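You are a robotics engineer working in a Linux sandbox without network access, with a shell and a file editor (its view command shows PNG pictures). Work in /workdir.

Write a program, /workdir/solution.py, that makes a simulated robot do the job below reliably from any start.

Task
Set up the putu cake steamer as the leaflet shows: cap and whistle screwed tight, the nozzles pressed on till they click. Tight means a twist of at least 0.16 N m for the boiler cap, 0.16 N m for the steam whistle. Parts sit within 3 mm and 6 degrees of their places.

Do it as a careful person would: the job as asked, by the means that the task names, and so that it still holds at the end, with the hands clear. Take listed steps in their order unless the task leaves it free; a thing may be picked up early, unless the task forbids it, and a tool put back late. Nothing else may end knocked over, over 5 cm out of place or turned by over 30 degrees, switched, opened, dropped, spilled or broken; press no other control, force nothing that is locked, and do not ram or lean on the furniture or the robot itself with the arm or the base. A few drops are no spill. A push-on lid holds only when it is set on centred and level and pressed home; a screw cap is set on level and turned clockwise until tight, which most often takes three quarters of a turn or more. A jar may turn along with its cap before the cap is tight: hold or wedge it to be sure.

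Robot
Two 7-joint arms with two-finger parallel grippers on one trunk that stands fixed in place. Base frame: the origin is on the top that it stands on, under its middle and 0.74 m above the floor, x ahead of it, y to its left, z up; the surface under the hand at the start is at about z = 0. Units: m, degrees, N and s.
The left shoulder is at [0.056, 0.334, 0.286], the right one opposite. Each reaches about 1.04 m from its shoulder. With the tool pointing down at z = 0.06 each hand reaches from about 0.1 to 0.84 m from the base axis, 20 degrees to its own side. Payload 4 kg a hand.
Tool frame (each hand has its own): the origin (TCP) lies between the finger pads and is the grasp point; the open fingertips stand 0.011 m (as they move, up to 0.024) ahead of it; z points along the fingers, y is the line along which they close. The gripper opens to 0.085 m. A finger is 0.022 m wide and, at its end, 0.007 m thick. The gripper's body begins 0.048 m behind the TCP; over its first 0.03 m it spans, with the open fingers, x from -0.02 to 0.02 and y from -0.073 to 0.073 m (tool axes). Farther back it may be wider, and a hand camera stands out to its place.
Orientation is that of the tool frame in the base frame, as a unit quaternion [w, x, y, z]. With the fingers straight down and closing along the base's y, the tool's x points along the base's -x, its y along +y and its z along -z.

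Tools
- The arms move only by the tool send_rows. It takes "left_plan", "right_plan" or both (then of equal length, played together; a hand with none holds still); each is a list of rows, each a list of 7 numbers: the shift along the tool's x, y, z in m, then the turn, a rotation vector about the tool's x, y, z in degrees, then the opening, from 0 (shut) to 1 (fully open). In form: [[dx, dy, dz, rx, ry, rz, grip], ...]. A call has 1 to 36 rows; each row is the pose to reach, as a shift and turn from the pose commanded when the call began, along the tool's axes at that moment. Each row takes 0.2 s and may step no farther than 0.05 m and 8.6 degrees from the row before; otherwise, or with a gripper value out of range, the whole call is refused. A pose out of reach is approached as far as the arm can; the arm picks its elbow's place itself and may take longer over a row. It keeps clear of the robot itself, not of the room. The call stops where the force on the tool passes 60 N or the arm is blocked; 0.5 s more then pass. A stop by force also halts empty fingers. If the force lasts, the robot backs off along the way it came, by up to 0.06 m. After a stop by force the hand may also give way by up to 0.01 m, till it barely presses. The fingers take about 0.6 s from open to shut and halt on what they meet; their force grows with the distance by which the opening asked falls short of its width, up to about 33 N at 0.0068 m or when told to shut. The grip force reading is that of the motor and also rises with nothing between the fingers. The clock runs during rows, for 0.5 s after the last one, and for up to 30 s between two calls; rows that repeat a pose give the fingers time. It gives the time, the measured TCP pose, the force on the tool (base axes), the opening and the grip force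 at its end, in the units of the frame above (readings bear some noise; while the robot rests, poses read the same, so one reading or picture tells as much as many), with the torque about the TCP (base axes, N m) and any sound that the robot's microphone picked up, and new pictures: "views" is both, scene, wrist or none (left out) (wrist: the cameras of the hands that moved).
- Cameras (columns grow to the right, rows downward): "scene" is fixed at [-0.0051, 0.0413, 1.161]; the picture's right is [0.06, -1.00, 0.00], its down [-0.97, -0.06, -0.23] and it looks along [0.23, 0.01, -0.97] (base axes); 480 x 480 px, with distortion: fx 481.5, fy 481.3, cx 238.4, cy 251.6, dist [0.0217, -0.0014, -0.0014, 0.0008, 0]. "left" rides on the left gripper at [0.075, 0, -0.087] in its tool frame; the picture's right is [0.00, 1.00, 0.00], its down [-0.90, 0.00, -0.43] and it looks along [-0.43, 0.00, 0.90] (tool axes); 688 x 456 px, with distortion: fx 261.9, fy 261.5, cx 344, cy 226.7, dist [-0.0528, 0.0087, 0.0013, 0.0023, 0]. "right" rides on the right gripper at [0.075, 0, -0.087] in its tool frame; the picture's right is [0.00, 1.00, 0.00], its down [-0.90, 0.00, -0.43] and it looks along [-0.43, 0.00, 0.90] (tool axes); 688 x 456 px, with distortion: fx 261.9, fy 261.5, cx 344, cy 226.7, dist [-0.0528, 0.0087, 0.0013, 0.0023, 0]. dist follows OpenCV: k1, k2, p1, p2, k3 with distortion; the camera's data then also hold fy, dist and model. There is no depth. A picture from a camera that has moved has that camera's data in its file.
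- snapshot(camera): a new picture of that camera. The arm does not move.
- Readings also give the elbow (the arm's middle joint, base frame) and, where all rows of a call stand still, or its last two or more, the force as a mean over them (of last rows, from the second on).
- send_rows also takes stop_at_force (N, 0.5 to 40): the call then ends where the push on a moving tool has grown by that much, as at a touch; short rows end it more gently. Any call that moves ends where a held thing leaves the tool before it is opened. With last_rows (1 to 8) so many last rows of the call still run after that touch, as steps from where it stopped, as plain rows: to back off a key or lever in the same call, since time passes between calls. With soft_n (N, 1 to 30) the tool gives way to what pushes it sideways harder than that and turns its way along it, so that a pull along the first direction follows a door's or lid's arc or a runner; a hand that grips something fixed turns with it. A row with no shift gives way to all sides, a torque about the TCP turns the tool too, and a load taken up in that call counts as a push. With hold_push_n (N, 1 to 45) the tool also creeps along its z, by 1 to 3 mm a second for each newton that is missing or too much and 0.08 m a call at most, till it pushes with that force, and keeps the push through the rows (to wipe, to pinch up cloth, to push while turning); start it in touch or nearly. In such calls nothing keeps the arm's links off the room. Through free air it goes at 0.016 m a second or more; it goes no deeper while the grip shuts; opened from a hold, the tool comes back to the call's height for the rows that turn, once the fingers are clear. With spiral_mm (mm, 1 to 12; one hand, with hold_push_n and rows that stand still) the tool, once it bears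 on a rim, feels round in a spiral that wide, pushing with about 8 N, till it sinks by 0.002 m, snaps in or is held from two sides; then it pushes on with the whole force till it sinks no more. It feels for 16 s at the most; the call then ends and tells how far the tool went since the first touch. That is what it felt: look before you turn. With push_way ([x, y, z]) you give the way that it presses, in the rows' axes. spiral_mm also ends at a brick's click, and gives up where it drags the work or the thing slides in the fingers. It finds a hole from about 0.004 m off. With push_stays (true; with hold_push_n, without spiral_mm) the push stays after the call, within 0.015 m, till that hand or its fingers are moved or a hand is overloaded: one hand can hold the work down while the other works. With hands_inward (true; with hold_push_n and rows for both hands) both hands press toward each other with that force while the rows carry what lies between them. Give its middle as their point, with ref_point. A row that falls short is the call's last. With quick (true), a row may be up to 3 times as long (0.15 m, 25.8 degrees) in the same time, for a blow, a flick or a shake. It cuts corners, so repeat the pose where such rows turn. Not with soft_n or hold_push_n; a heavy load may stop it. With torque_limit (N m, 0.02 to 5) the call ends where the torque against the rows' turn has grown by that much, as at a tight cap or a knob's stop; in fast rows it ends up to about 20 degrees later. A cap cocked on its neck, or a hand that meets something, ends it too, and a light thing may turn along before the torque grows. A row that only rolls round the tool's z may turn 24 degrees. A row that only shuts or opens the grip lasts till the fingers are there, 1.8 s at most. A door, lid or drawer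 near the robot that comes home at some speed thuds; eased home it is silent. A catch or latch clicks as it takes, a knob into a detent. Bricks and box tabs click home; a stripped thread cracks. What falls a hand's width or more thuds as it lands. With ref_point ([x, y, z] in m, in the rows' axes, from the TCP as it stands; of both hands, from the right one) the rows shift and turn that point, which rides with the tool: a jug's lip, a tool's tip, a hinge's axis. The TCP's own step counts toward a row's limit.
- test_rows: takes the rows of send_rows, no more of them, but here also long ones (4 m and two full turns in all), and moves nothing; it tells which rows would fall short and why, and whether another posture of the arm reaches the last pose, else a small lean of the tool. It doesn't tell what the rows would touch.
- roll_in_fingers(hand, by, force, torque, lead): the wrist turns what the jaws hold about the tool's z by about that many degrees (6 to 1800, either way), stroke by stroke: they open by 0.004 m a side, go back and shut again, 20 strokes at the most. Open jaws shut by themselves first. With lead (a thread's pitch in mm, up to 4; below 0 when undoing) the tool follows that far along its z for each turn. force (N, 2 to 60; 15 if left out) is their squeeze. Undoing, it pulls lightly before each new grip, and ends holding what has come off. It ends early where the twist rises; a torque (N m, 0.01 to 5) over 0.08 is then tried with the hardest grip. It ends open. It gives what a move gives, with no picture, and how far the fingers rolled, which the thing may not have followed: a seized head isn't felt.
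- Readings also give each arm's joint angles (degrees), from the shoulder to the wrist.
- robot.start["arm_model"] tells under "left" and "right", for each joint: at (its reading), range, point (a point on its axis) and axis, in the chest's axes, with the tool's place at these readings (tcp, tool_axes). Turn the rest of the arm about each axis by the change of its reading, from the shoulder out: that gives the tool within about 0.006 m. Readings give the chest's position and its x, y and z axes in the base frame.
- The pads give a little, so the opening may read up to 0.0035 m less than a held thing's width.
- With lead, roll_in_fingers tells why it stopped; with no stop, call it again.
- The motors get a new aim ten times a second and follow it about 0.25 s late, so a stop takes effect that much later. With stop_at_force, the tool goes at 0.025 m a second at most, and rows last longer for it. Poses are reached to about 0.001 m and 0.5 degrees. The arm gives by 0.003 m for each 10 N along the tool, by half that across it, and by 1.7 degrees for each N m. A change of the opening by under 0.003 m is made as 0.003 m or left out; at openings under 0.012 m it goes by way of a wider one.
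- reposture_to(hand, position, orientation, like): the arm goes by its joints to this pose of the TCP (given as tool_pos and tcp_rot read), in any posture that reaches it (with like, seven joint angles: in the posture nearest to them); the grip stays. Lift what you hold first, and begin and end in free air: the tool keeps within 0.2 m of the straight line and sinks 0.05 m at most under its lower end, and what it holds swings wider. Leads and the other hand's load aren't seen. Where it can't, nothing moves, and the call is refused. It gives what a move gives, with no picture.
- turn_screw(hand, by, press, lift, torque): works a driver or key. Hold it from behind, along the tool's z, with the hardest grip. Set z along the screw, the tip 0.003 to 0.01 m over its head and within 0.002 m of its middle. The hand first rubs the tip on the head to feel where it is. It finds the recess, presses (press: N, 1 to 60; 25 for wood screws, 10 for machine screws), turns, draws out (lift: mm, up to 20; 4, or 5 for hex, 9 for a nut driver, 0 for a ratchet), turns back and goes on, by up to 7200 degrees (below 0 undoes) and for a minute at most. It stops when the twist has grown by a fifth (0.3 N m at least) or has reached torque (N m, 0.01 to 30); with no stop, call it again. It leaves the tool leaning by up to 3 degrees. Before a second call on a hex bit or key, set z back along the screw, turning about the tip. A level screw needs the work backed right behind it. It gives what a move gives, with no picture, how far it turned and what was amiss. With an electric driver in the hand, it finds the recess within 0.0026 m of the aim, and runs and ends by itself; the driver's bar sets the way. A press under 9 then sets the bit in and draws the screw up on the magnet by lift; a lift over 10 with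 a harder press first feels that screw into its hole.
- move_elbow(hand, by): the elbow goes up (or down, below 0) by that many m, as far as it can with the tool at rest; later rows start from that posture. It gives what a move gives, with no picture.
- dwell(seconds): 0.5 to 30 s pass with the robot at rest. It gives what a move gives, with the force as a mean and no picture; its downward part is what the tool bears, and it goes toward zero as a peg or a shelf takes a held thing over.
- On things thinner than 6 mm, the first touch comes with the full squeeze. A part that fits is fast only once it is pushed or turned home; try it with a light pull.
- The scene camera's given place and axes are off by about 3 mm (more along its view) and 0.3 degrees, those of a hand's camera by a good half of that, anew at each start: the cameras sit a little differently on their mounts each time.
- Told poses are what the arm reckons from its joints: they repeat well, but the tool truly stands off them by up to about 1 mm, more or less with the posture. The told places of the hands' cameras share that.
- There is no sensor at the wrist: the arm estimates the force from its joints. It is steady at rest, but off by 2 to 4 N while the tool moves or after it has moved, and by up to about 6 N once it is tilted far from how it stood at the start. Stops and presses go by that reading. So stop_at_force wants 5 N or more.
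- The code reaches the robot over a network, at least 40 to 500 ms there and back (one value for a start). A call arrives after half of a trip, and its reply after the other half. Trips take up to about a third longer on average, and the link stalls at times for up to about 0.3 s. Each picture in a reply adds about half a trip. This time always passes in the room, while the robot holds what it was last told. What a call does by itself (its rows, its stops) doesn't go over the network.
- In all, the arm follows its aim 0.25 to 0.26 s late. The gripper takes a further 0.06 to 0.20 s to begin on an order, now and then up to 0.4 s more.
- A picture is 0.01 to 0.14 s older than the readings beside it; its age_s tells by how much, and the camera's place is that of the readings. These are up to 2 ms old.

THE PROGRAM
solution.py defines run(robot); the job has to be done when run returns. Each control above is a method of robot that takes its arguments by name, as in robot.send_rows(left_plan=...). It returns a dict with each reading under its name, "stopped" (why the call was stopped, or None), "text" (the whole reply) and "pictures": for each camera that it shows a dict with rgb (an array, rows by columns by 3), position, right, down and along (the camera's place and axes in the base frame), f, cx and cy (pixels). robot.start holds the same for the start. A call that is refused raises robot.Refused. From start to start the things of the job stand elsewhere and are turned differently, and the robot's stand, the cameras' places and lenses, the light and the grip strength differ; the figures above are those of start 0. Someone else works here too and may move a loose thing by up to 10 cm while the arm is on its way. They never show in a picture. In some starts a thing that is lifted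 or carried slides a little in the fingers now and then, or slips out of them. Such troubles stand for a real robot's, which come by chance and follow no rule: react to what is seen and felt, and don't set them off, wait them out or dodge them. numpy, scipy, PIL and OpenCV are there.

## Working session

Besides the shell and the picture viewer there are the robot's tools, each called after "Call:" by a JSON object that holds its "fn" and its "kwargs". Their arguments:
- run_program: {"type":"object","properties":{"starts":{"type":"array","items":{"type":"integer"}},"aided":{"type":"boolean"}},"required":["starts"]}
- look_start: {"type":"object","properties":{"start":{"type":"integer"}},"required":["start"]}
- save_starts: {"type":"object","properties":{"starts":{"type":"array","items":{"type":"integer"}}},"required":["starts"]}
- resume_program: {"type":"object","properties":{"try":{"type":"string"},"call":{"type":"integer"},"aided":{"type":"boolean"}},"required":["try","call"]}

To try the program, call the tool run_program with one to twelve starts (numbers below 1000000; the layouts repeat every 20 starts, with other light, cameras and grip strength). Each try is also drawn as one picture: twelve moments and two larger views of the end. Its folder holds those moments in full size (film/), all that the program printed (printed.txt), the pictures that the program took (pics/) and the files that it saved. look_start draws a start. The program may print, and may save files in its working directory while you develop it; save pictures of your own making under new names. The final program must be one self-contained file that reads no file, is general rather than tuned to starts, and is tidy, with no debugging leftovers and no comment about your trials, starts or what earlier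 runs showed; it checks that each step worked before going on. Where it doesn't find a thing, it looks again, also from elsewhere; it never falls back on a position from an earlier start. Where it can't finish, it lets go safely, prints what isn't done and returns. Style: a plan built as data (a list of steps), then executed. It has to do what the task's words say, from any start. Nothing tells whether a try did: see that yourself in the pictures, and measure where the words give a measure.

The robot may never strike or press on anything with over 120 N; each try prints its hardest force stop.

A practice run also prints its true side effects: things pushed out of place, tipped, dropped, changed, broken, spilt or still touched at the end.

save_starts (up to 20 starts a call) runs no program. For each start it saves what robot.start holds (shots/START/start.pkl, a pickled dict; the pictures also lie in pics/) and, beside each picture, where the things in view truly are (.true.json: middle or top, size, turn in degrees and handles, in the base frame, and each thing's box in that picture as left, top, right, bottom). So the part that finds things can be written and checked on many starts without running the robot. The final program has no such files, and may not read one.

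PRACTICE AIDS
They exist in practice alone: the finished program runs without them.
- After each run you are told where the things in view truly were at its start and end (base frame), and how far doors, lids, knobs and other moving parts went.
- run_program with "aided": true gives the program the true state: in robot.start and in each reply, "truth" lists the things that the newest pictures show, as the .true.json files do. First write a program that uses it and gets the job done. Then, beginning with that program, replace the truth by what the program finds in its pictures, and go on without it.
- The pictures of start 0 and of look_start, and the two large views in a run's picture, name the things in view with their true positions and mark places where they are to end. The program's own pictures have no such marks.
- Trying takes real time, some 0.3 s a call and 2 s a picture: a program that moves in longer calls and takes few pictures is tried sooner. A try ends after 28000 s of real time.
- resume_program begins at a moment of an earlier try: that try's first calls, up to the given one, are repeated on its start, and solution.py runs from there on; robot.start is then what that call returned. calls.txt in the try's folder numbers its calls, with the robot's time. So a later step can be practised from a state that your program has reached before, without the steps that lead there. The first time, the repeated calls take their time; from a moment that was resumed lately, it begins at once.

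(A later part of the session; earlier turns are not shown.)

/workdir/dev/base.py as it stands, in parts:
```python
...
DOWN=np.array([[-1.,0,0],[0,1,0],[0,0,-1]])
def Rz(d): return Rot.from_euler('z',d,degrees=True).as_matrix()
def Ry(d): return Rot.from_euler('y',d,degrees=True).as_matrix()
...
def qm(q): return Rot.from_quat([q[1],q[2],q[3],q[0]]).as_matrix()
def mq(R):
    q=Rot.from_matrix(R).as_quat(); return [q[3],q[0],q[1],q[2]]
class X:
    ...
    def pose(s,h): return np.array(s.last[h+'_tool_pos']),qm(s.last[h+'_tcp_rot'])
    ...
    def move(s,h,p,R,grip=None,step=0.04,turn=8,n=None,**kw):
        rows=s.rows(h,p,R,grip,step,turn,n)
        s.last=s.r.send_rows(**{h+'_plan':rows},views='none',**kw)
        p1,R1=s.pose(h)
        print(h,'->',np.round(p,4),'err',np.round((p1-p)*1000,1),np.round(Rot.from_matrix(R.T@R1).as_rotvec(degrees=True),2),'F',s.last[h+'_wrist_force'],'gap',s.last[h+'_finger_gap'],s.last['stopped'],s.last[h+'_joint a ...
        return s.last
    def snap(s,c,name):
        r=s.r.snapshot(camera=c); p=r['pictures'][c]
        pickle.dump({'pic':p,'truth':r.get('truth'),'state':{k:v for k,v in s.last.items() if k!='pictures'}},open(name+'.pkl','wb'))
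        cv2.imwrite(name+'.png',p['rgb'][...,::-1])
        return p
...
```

View /tmp/a.png

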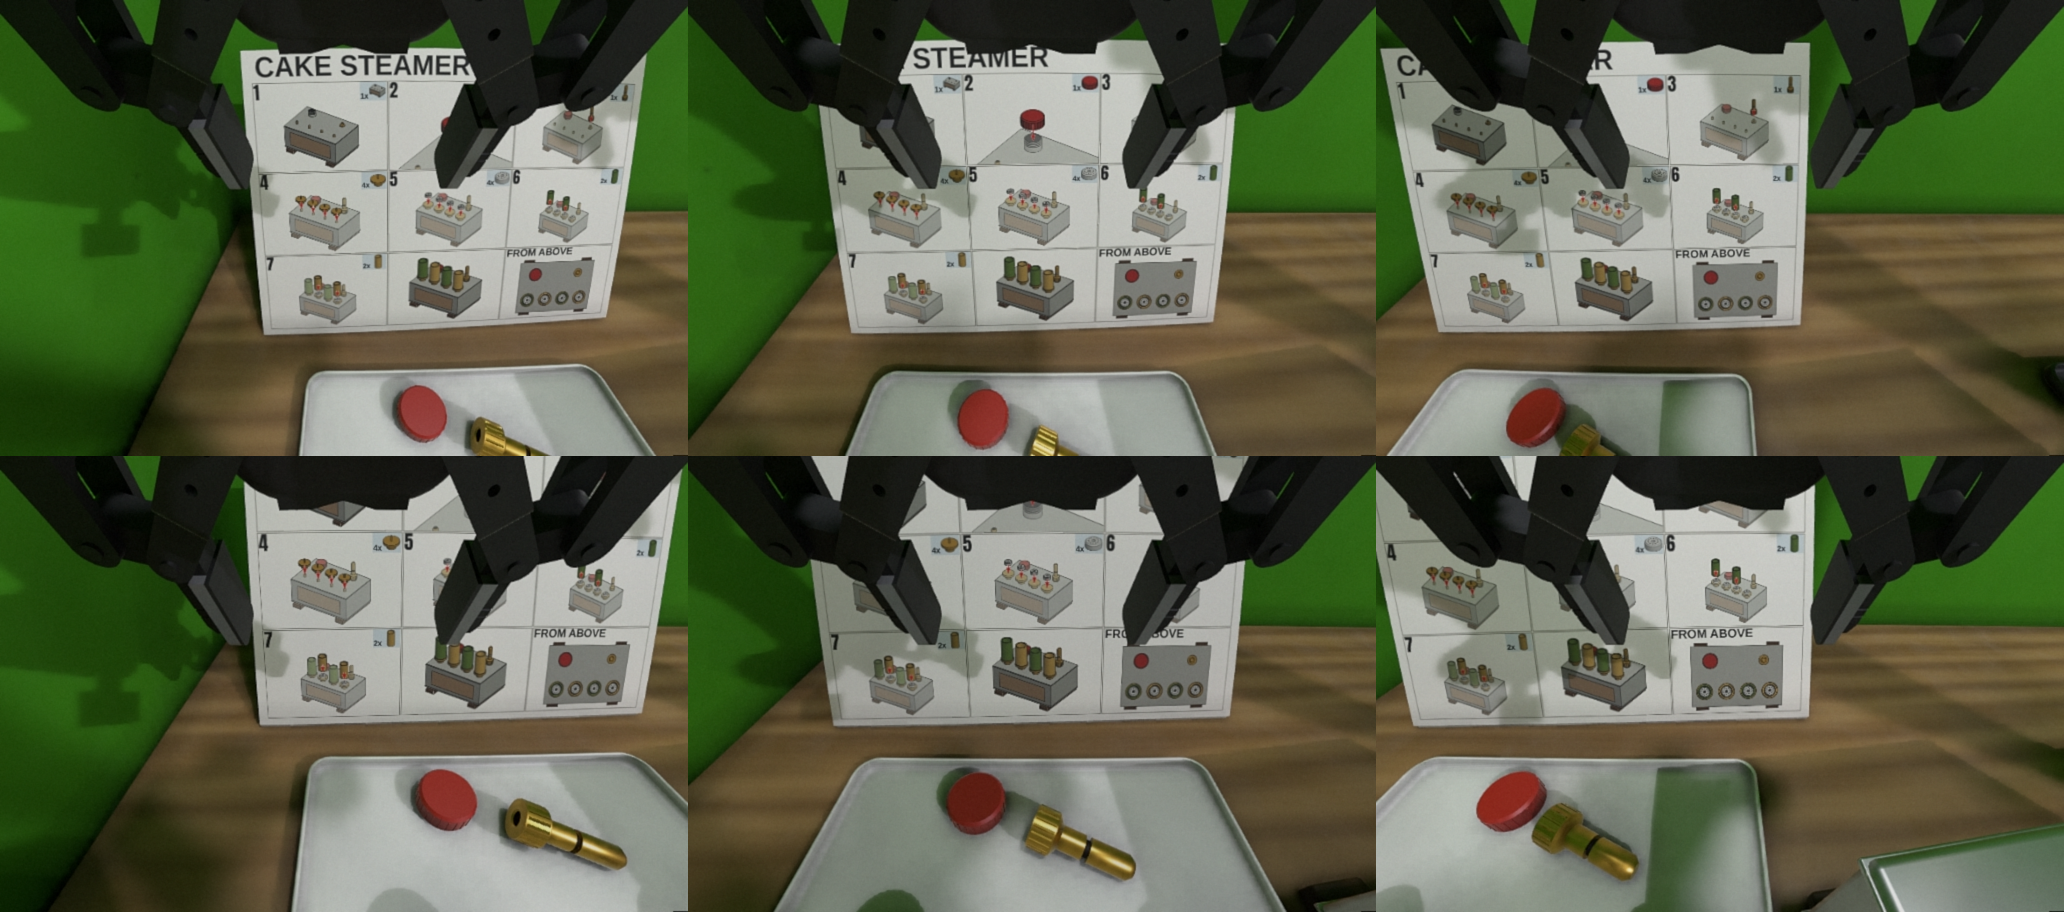

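View /workdir/runs/002_start0/film.png

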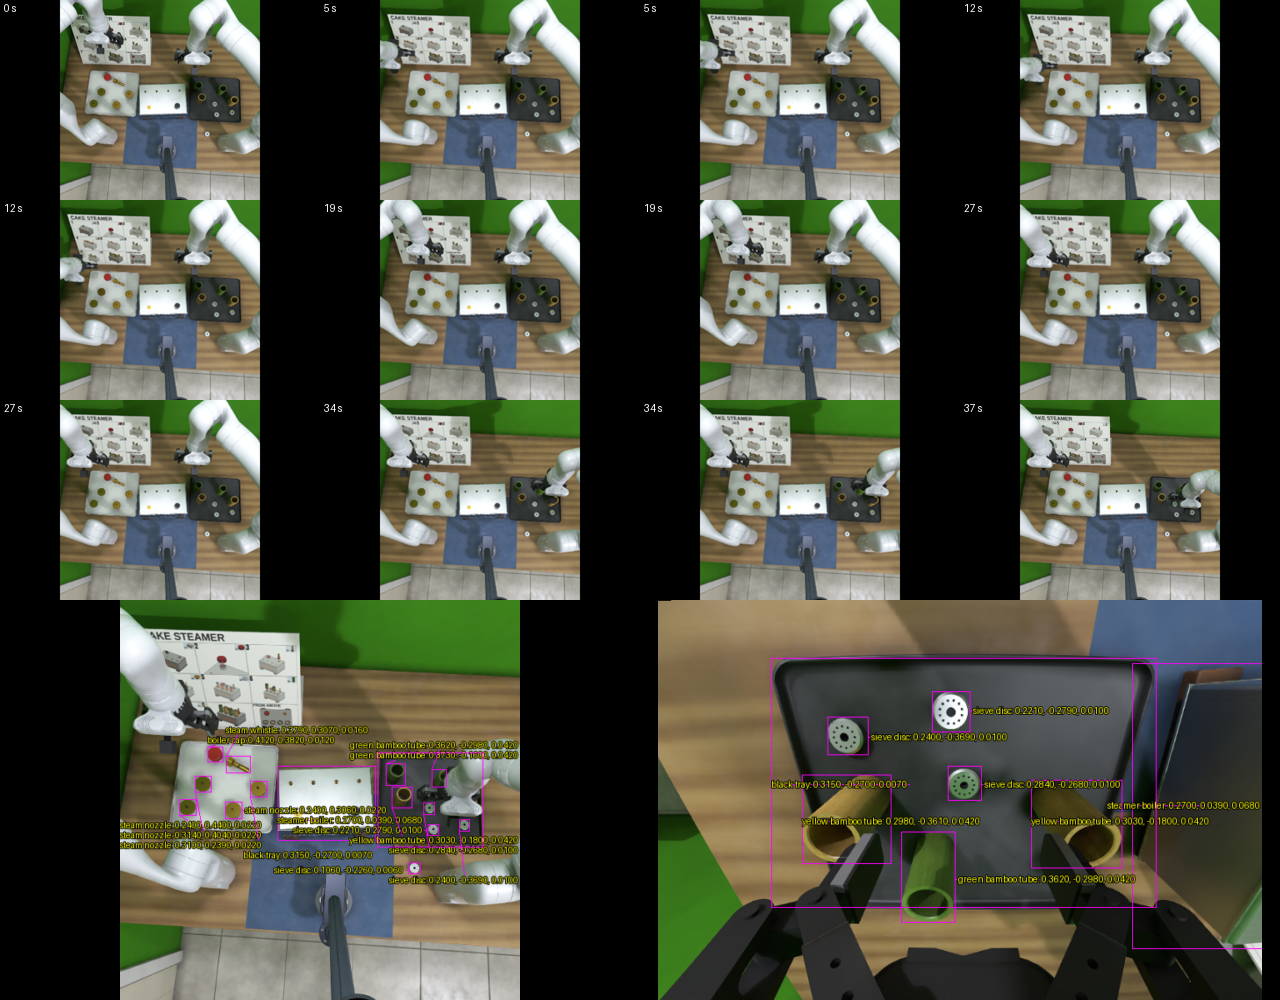

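```bash
cd /workdir/runs/002_start0; python3 -c "
from PIL import Image
a=Image.open('leaf4.png').rotate(180).crop((130,60,560,280)).resize((430*4,220*4),Image.LANCZOS)
b=Image.open('leaf5.png').rotate(180).crop((20,60,450,280)).resize((430*4,220*4),Image.LANCZOS)
W=Image.new('RGB',(1720,1760)); W.paste(a,(0,0)); W.paste(b,(0,880)); W.save('/tmp/a.png')
W=Image.new('RGB',(688*3,456*2))
for i,n in enumerate(['wh','noz','b0','b1','t0','t1']):
    W.paste(Image.open(f'{n}.png'),((i%3)*688,(i//3)*456))
W.save('/tmp/b.png')"
```

```text
(no output)
```

View /tmp/a.png

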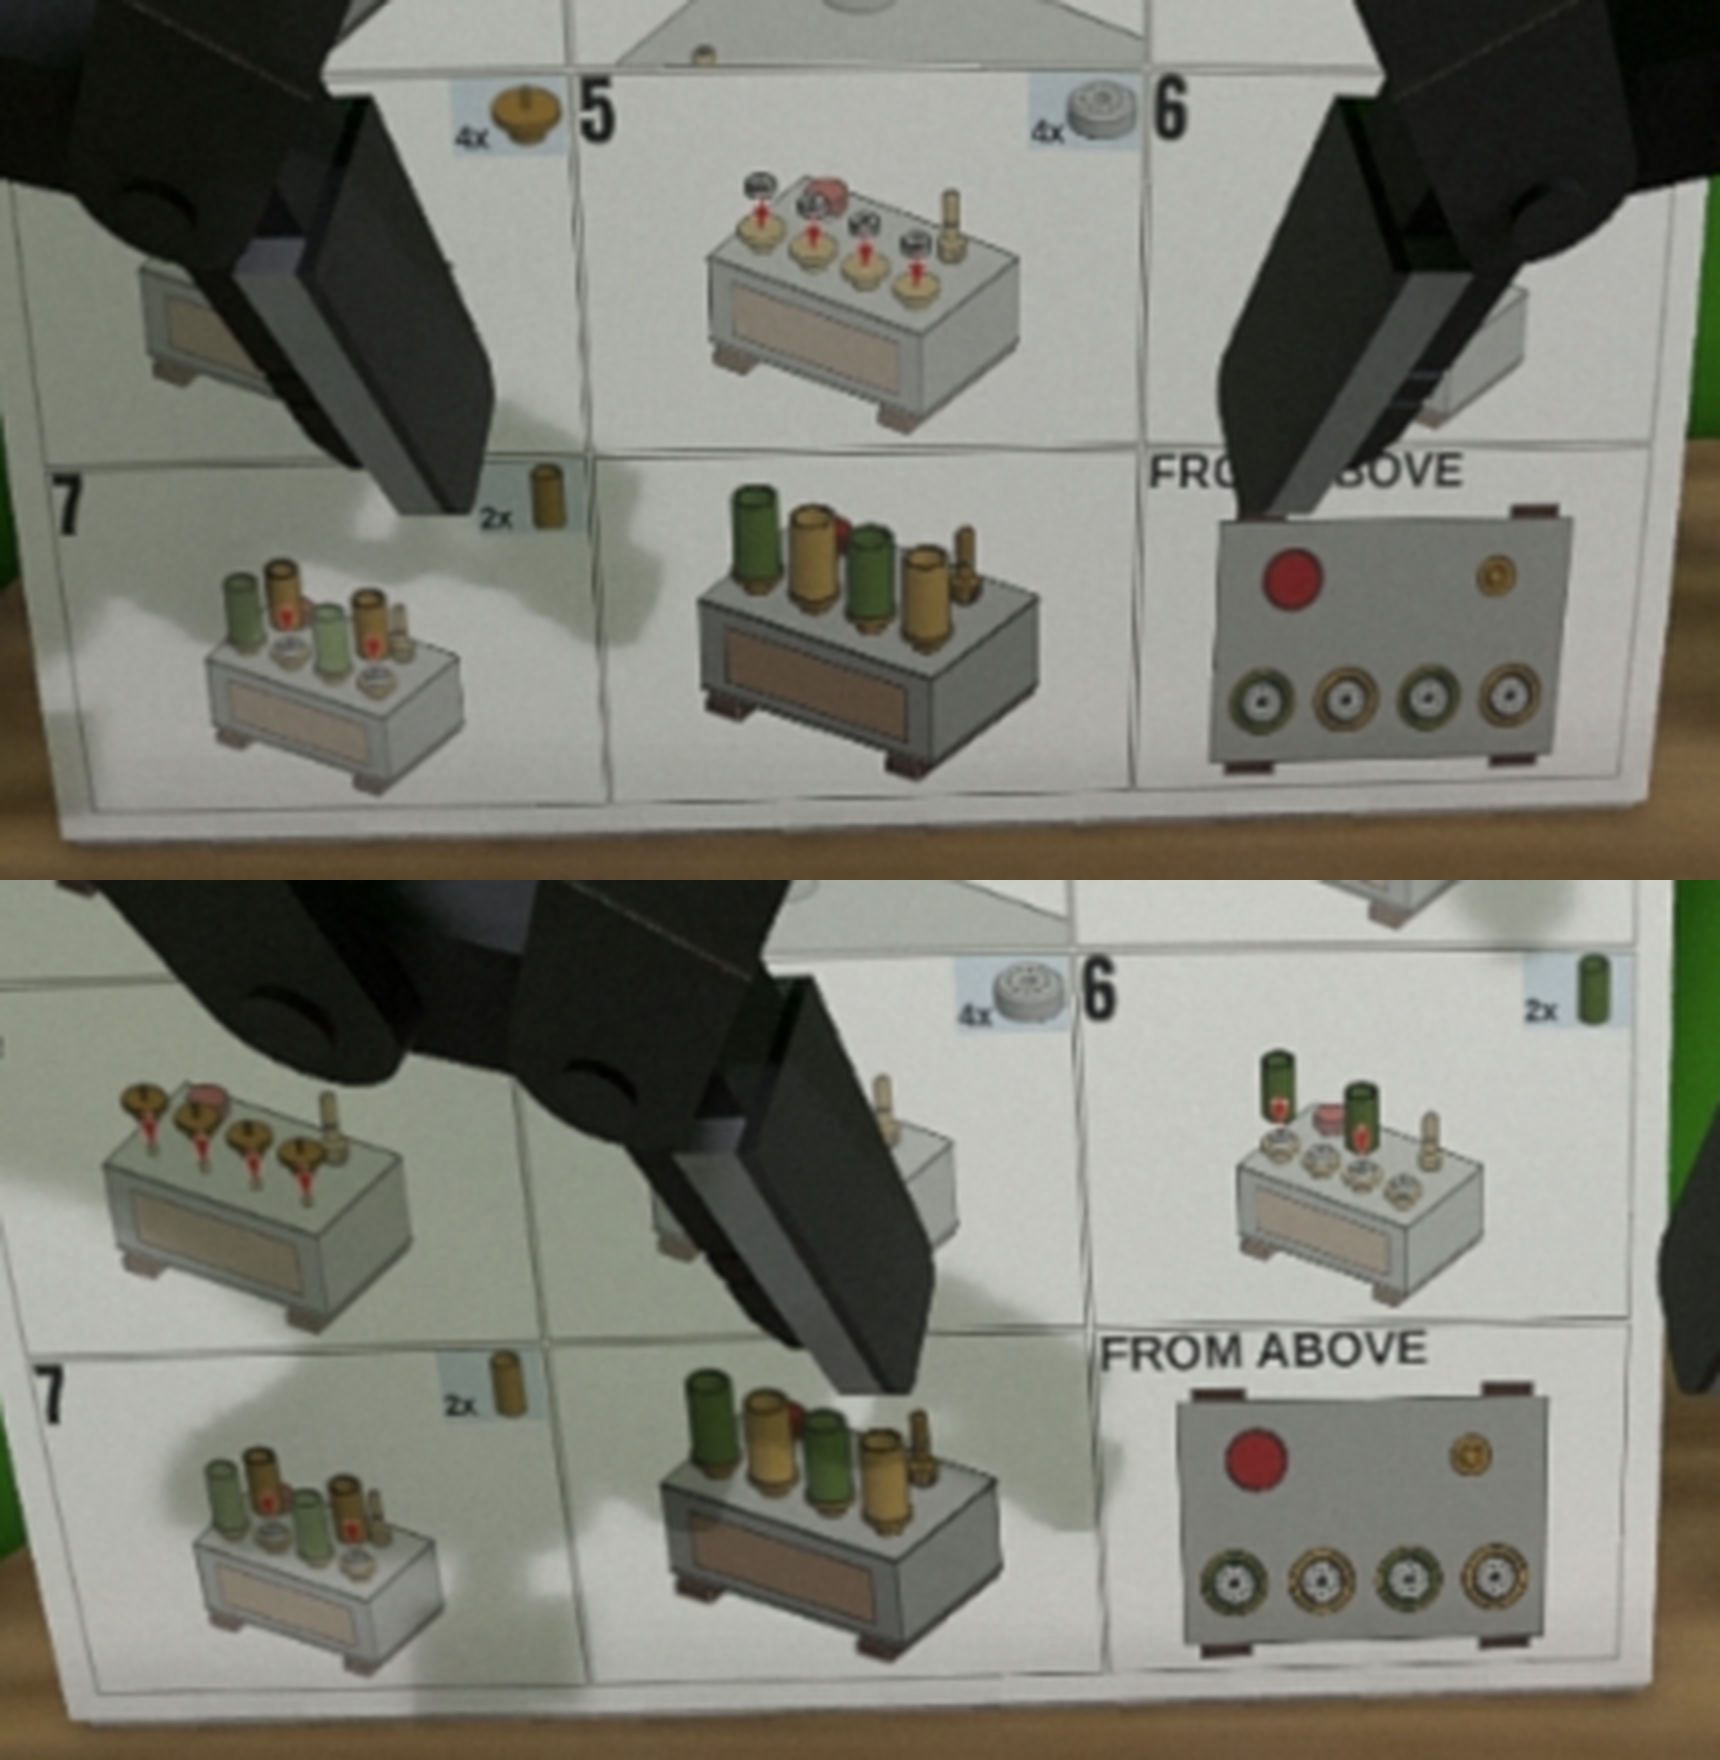

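View /tmp/b.png

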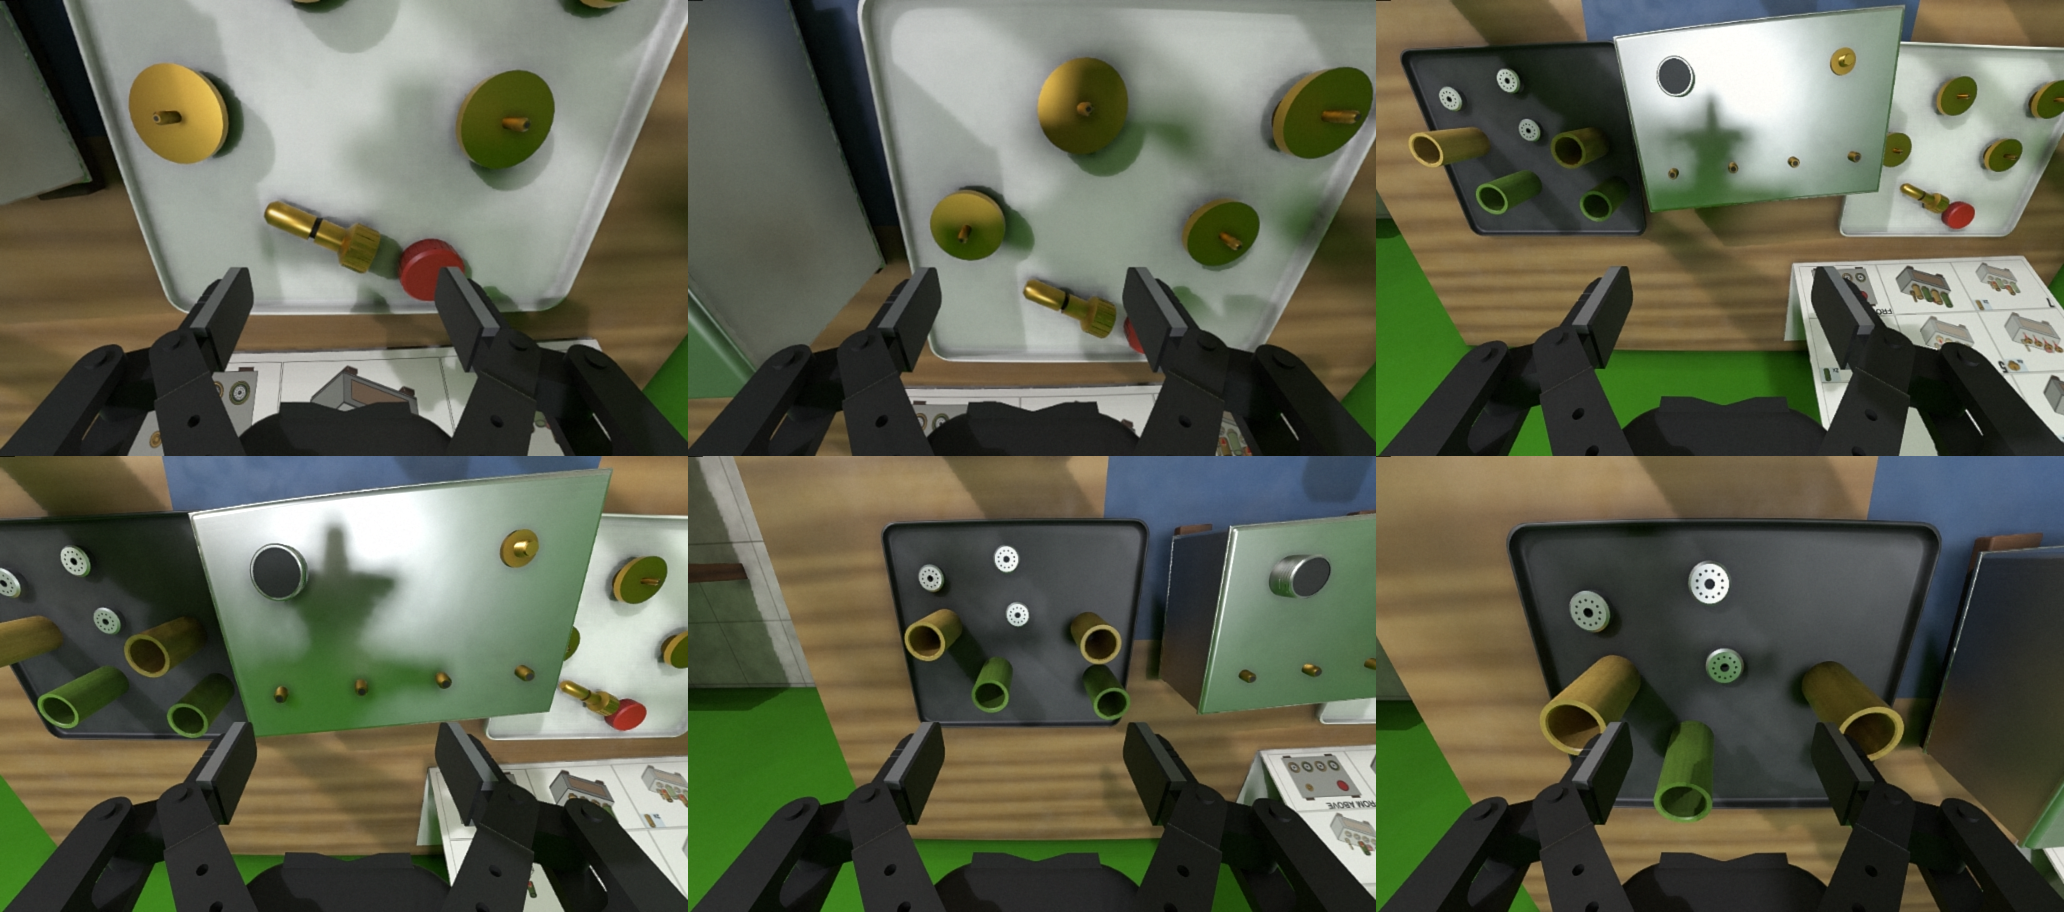

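```bash
cd /workdir; cat > dev/tools.py <<'E'
import json,pickle,numpy as np,cv2
def truth(k):
    T={}
    for c in ['scene','left','right']:
        for t in json.load(open(f'/workdir/shots/{k}/pics/000_{c}.true.json'))['things']:
            T[(t['name'],tuple(t['centre']))]=t
    return list(T.values())
def start(k): return pickle.load(open(f'/workdir/shots/{k}/start.pkl','rb'))
def proj(p,P):
    d=np.asarray(P)-p['position']; x=d@p['right']; y=d@p['down']; z=d@p['along']
    z=np.where(z<1e-3,1e-3,z)
    x=x/z;y=y/z; r2=x*x+y*y; k1,k2,p1,p2,k3=p['dist']
    g=1+k1*r2+k2*r2*r2+k3*r2**3
    u=x*g+2*p1*x*y+p2*(r2+2*x*x); v=y*g+p1*(r2+2*y*y)+2*p2*x*y
    return np.stack([p['f']*u+p['cx'],p['fy']*v+p['cy']],-1)
def warp(p,P):
    uv=proj(p,P).astype(np.float32); return cv2.remap(p['rgb'],uv[...,0],uv[...,1],cv2.INTER_CUBIC)
def mosaic(ims,cols,path):
    h=max(i.shape[0] for i in ims); w=max(i.shape[1] for i in ims); rows=(len(ims)+cols-1)//cols
    W=np.zeros((rows*h,cols*w,3),np.uint8)
    for i,m in enumerate(ims): W[(i//cols)*h:(i//cols)*h+m.shape[0],(i%cols)*w:(i%cols)*w+m.shape[1]]=m
    cv2.imwrite(path,W[...,::-1])
E
cat > /tmp/lf.py <<'E'
import sys; sys.path.insert(0,'/workdir/dev')
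from tools import *
ims=[]
for k in range(20):
    s=start(k); T=truth(k)
    L=[t for t in T if 'leaflet' in t['name']]
    y0=L[0]['centre'][1] if L else np.mean([t['centre'][1] for t in T if 'nozzle' in t['name']])
    x0=L[0]['centre'][0] if L else 0.59
    a,b=np.meshgrid(np.linspace(0.2,-0.25,480),np.linspace(0.16,-0.03,200))
    P=np.stack([x0-0.0965+b*0.45,y0+a,b*0.89],-1)
    m=warp(s['pictures']['left'],P); cv2.putText(m,str(k),(5,20),0,0.7,(255,0,255),2); ims.append(m)
mosaic(ims,4,'/tmp/a.png')
ims=[]
for k in range(20):
    s=start(k)
    X,Y=np.meshgrid(np.linspace(0.9,-0.3,240),np.linspace(0.95,-0.95,380),indexing='ij')
    P=np.stack([X,Y,0*X],-1)
    m=warp(s['pictures']['scene'],P)
    for y in (0.6,0.7,0.8): 
        c=int((0.95-y)/0.005); m[::4,c]=(255,0,255)
    for x in (0,0.7): 
        c=int((0.9-x)/0.005); m[c,::4]=(255,0,255)
    m[::4,190]=(255,0,255)
    cv2.putText(m,str(k),(5,20),0,0.7,(255,0,255),2); ims.append(m)
mosaic(ims,5,'/tmp/b.png')
E
python3 /tmp/lf.py
```

```text
(no output)
```

View /tmp/a.png

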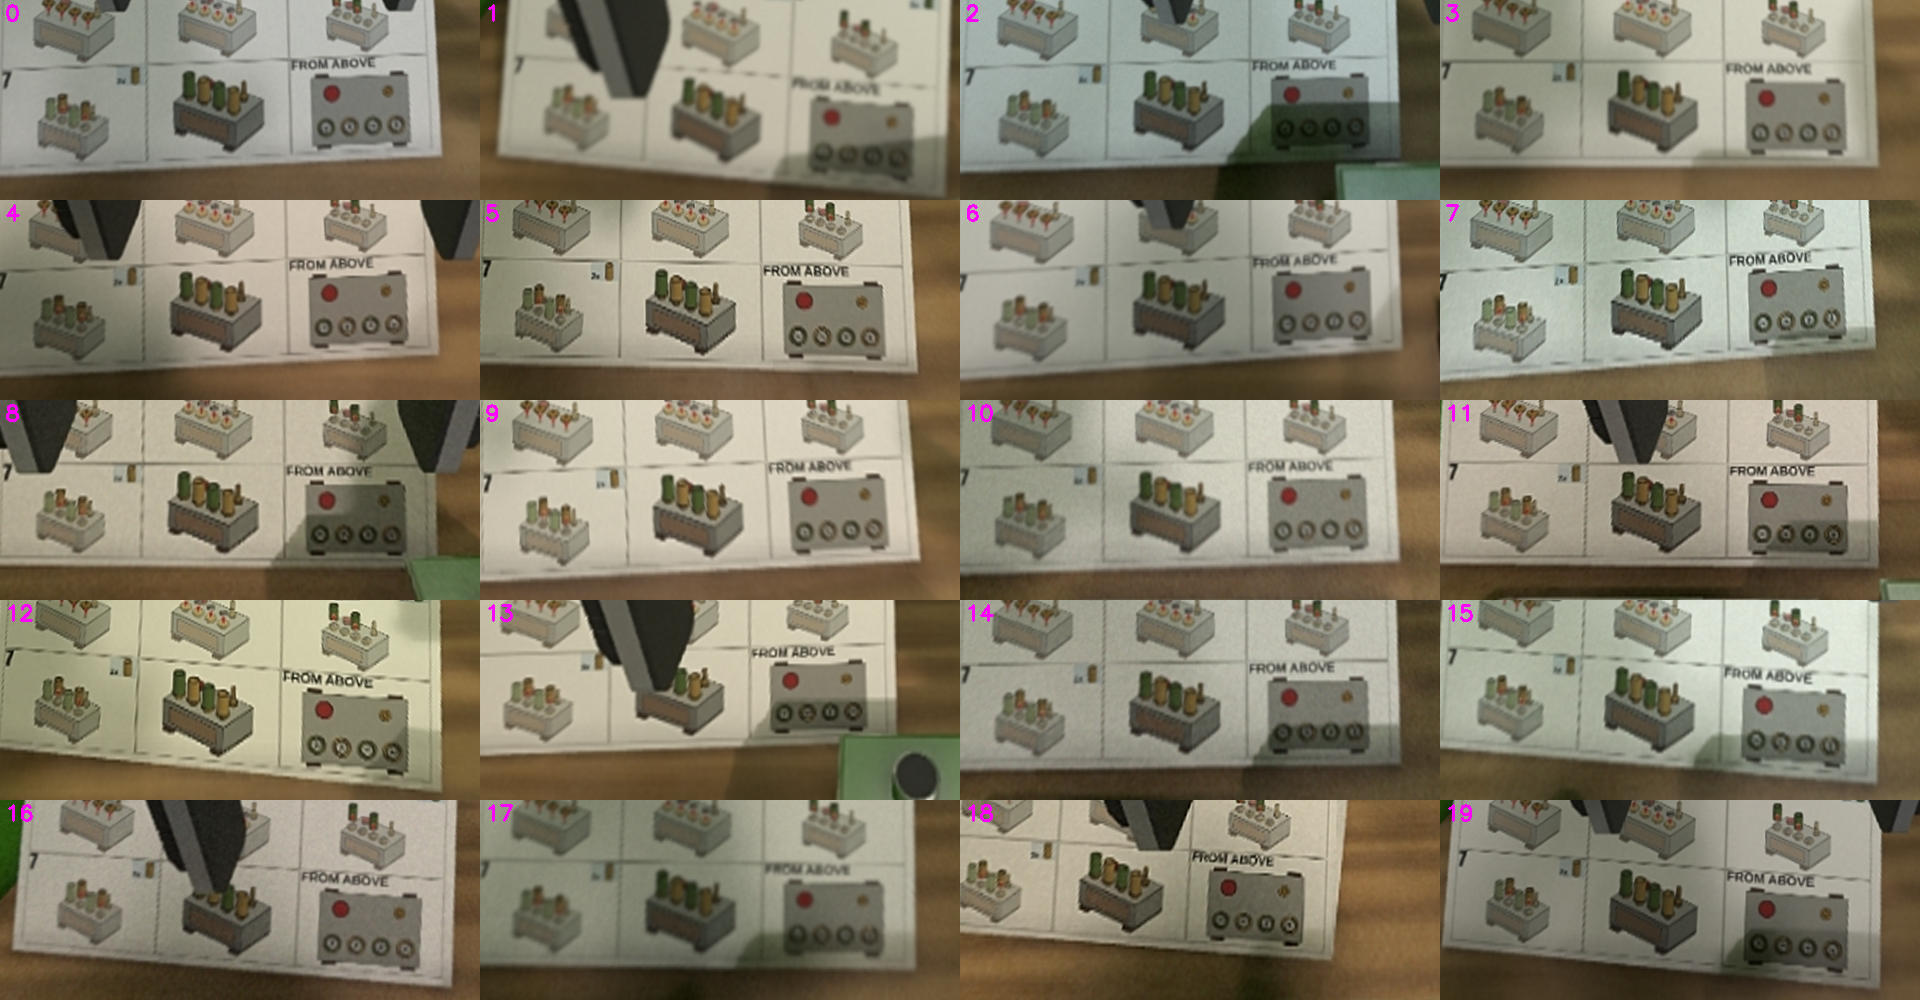

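View /tmp/b.png

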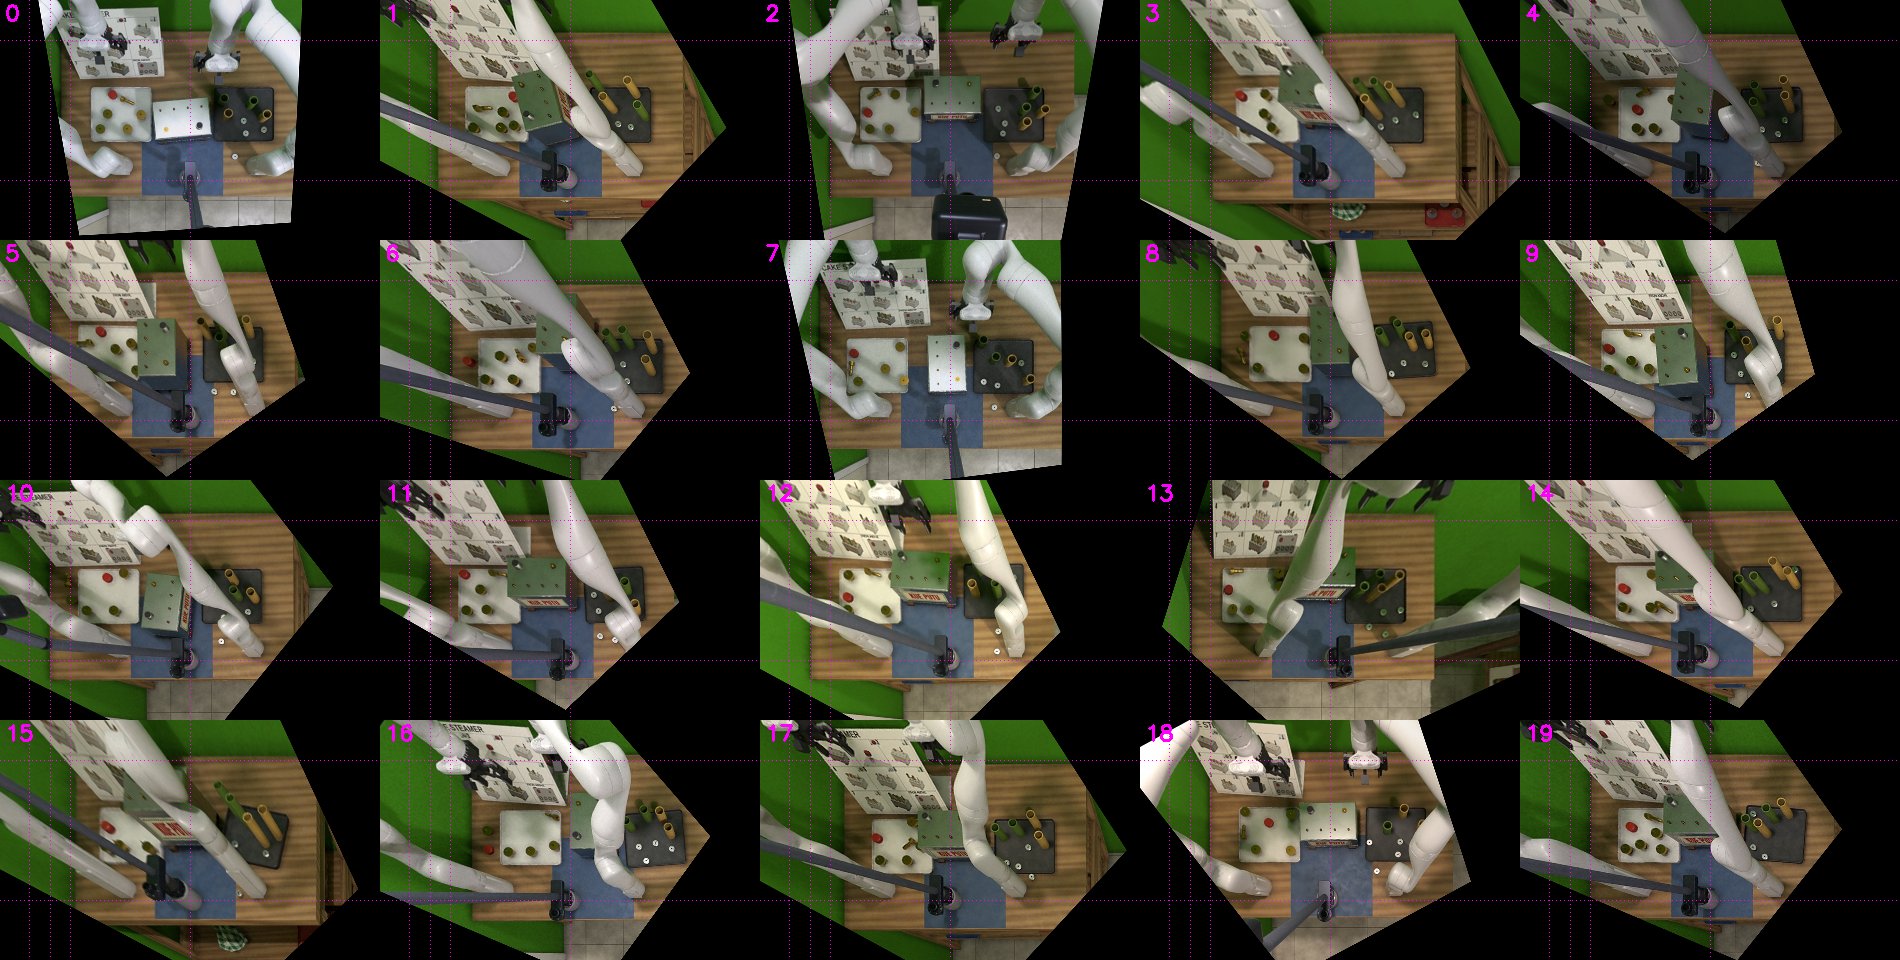

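```bash
cd /workdir; cat > dev/kin0.py <<'E'
class Kin:
    def __init__(s,model,chest):
        s.at=np.radians(model['at']); s.lim=np.radians(model['range'])
        s.pt=np.array(model['point'])+chest; ax=np.array(model['axis']); s.ax=ax/np.linalg.norm(ax,axis=1)[:,None]
        s.tcp=np.array(model['tcp'])+chest; s.R0=np.array(model['tool_axes']).T
    def fk(s,q):
        R=np.eye(3); t=np.zeros(3); P=[];A=[]
        for i in range(7):
            P.append(R@s.pt[i]+t); A.append(R@s.ax[i])
            Ri=Rot.from_rotvec(s.ax[i]*(q[i]-s.at[i])).as_matrix()
            t=t+R@(s.pt[i]-Ri@s.pt[i]); R=R@Ri
        return R@s.tcp+t,R@s.R0,np.array(P),np.array(A)
    def ik(s,q,p,R,n=30):
        q=q.copy()
        for _ in range(n):
            p1,R1,P,A=s.fk(q)
            J=np.vstack([np.cross(A,p1-P).T,A.T])
            e=np.r_[p-p1,Rot.from_matrix(R@R1.T).as_rotvec()]
            d=J.T@np.linalg.solve(J@J.T+1e-5*np.eye(6),e)
            q+=d*min(1,0.05/max(1e-9,abs(d).max()))
        return q
E
cat > /tmp/k.py <<'E'
exec(open('/workdir/dev/base.py').read()); exec(open('/workdir/dev/kin0.py').read())
import sys; sys.path.insert(0,'/workdir/dev')
from tools import *
import glob
np.set_printoptions(precision=4,suppress=True,linewidth=200)
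s=start(0)
K={h:Kin(s['arm_model'][h],np.array(s['chest position'])) for h in('left','right')}
for h in K:
    p,R,P,A=K[h].fk(np.zeros(7)); print(p,R,P,A,sep='\n')
prev={h:(np.radians(s[h+'_joint angles']),np.array(s[h+'_tool_pos']),qm(s[h+'_tcp_rot'])) for h in K}
for n in ['l0']+[f'leaf{i}' for i in range(6)]+['wh','noz','b0','b1','t0','t1']:
    st=pickle.load(open(f'/workdir/runs/002_start0/{n}.pkl','rb'))['state']; h='right' if n[0] in 'bt' else 'left'
    q=np.radians(st[h+'_joint angles']); p,R,P,A=K[h].fk(q)
    pt=np.array(st[h+'_tool_pos']); Rt=qm(st[h+'_tcp_rot'])
    q0,p0,R0=prev[h]; rv=Rot.from_matrix(R0.T@Rt).as_rotvec()
    for f in np.linspace(0,1,20): q0=K[h].ik(q0,p0+(pt-p0)*f,R0@Rot.from_rotvec(rv*f).as_matrix(),3)
    print(n,(p-pt)*1000,np.degrees(q),np.degrees(q0).round(1)); prev[h]=(q,pt,Rt)
E
python3 /tmp/k.py
```

```text
[0.0597 0.3287 1.3302]
[[-1.      0.     -0.0001]
 [-0.     -1.     -0.    ]
 [-0.0001 -0.      1.    ]]
[[0.06   0.33   0.1574]
 [0.06   0.3354 0.2857]
 [0.0599 0.3418 0.4961]
 [0.0599 0.3354 0.7065]
 [0.0598 0.3291 0.9149]
 [0.0598 0.3289 1.0207]
 [0.0597 0.3287 1.1882]]
[[ 0.      0.     -1.    ]
 [-0.      1.      0.    ]
 [-0.0001 -0.      1.    ]
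 [ 0.      1.     -0.    ]
 [-0.0002  0.      1.    ]
 [-0.      1.      0.    ]
 [-0.0001 -0.      1.    ]]
[ 0.0599 -0.3287  1.3303]
[[-1.     -0.0002  0.    ]
 [ 0.0002 -1.     -0.0001]
 [ 0.     -0.0001  1.    ]]
[[ 0.06   -0.33    0.1574]
 [ 0.06   -0.3354  0.2857]
 [ 0.0601 -0.3418  0.4961]
 [ 0.06   -0.3354  0.7064]
 [ 0.06   -0.329   0.9149]
 [ 0.06   -0.3289  1.0208]
 [ 0.0599 -0.3286  1.1883]]
[[ 0.      0.      1.    ]
 [-0.0001  1.      0.    ]
 [-0.0001  0.     -1.    ]
 [ 0.      1.      0.    ]
 [-0.0001  0.     -1.    ]
 [ 0.0001  1.      0.0001]
 [-0.      0.0001 -1.    ]]
l0 [-0.0326  0.0312 -0.1802] [ -92.4   27.6 -118.4  116.8   40.9   58.2  139.6] [ -97.1   24.4 -118.7  116.8   36.4   55.2  144.6]
leaf0 [0.2995 0.081  0.1986] [-89.8  35.7 -96.3 119.7  51.4  47.9 149.9] [-89.2  37.6 -97.7 119.7  53.5  50.  147.7]
leaf1 [0.2292 0.0684 0.1875] [-73.3  24.1 -91.5 124.4  49.8  40.7 132.3] [-73.5  23.6 -91.2 124.5  49.2  40.1 132.9]
leaf2 [-0.2099  0.1243 -0.0317] [-41.8  17.4 -77.3 121.3  47.6  41.8 115.4] [-42.1  17.9 -78.  121.2  48.1  42.2 115. ]
leaf3 [ 0.2232  0.3918 -0.0233] [-85.7  33.3 -77.  132.2  64.8  27.2 141.8] [-85.5  32.9 -76.7 132.3  64.5  26.9 142.2]
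leaf4 [0.3838 0.2085 0.3189] [-58.3  20.1 -68.3 137.3  68.7  22.3 112.9] [-58.4  20.3 -68.5 137.3  68.7  22.4 112.9]
leaf5 [-0.4094  0.2648 -0.1031] [-24.3  21.1 -61.7 133.7  71.   33.5  87.1] [-24.9  21.5 -62.6 133.6  71.3  34.   86.9]
wh [ 0.3708 -0.2855  0.3466] [-43.2  46.7 -68.  126.5  60.2  51.5 116.5] [-40.5  42.4 -61.8 126.6  56.   46.3 121.2]
noz [ 0.6737 -0.303   0.4826] [-38.6  40.2 -71.8 136.8  58.7  45.9 102.9] [-38.4  39.9 -71.3 136.9  58.5  45.5 103. ]
b0 [-0.2421 -0.0681 -0.6236] [ 37.9  18.2 -17.7  86.9   5.7  76.  124.1] [ 38.3  18.  -17.1  86.9   5.4  75.9 124.3]
b1 [-0.2018  0.5146  0.0838] [ 40.   20.4 -18.6 101.8   7.7  58.6 118.6] [ 40.5  20.3 -17.9 101.9   7.5  58.5 118.9]
t0 [ 0.4768 -0.1249  0.0668] [ 10.8  -3.1  -6.6 120.9  -0.7  62.5 162.7] [ 12.1  -3.1  -5.3 121.   -0.7  62.5 162.6]
t1 [0.5719 0.2486 0.2877] [  9.5   9.7  -5.8 139.9   1.8  30.4 163.3] [  9.9   9.8  -5.4 139.9   1.7  30.5 163.4]
```

```bash
cd /workdir; cat > dev/ex2.py <<'E'
def show(r,tag):
    print('##',tag,{k:v for k,v in r.items() if k not in('pictures','text','truth') and not k.startswith(('left_','right_','chest'))})
    print('\n'.join(l for l in r['text'].split('\n') if not l.startswith(('left_','right_','chest','time'))))
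def run(robot):
    x=X(robot); s=robot.start
    K={h:Kin(s['arm_model'][h],np.array(s['chest position'])) for h in('left','right')}
    def rep(h,q):
        p,R,_,_=K[h].fk(np.radians(q)); t0=x.last['time']
        try:
            x.last=robot.reposture_to(hand=h,position=list(map(float,p)),orientation=list(map(float,mq(R))),like=list(map(float,q)))
        except robot.Refused as e:
            print('refused',e); return
        p1,R1=x.pose(h)
        print('rep',h,np.round(q,1),x.last[h+'_joint angles'],np.round((p1-p)*1000,1),np.round(Rot.from_matrix(R.T@R1).as_rotvec(degrees=True),2),x.last['time']-t0,x.last[h+'_wrist_force']); show(x.last,'rep')
    def ikq(h,seed,p,R): return np.degrees(K[h].ik(np.radians(seed),np.array(p),R,150))
    show(robot.test_rows(left_plan=[[0,0,0.1,0,0,0,1]]),'t1')
    show(robot.test_rows(left_plan=[[0.2,0,0.3,0,0,0,1]]),'t2')
    q=ikq('left',[0,10,0,110,0,60,170],[0.4,0.28,0.25],Rz(30)@DOWN); rep('left',q)
    q=ikq('left',[30,10,40,110,0,60,100],[0.4,0.28,0.25],Rz(30)@DOWN); rep('left',q)
    q=ikq('left',[0,10,0,110,0,60,0],[0.35,0.30,0.2],Rz(180)@DOWN); rep('left',q)
    q=ikq('left',[0,10,0,110,0,60,-160],[0.35,0.30,0.2],Rz(-20)@DOWN); rep('left',q)
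    q=ikq('left',[0,10,0,110,0,60,160],[0.35,0.30,0.2],Rz(20)@DOWN); rep('left',q)
    q=ikq('right',[45,10,0,110,0,60,90],[0.25,-0.15,0.2],Rz(45)@Ry(25)@Rz(90)@DOWN); rep('right',q)
    for az in (30,45,60,75):
      for tilt,spin in((35,0),(35,180),(45,0),(45,180)):
        R=Rz(az)@Ry(tilt)@Rz(spin+1)@DOWN
        rows=x.rows('right',[0.106,-0.226,0.03],R,n=1)
        show(robot.test_rows(right_plan=rows),f'disc {az} {tilt} {spin}')
    for g in (0.75,0.55,0.35,0.2,0.0):
        p,R=x.pose('left'); x.move('left',p,R,grip=g,n=1); show(x.last,'grip'); x.snap('left',f'g{int(g*100)}')
E
cat dev/base.py dev/kin0.py dev/ex2.py > solution.py
```

```text
(no output)
```

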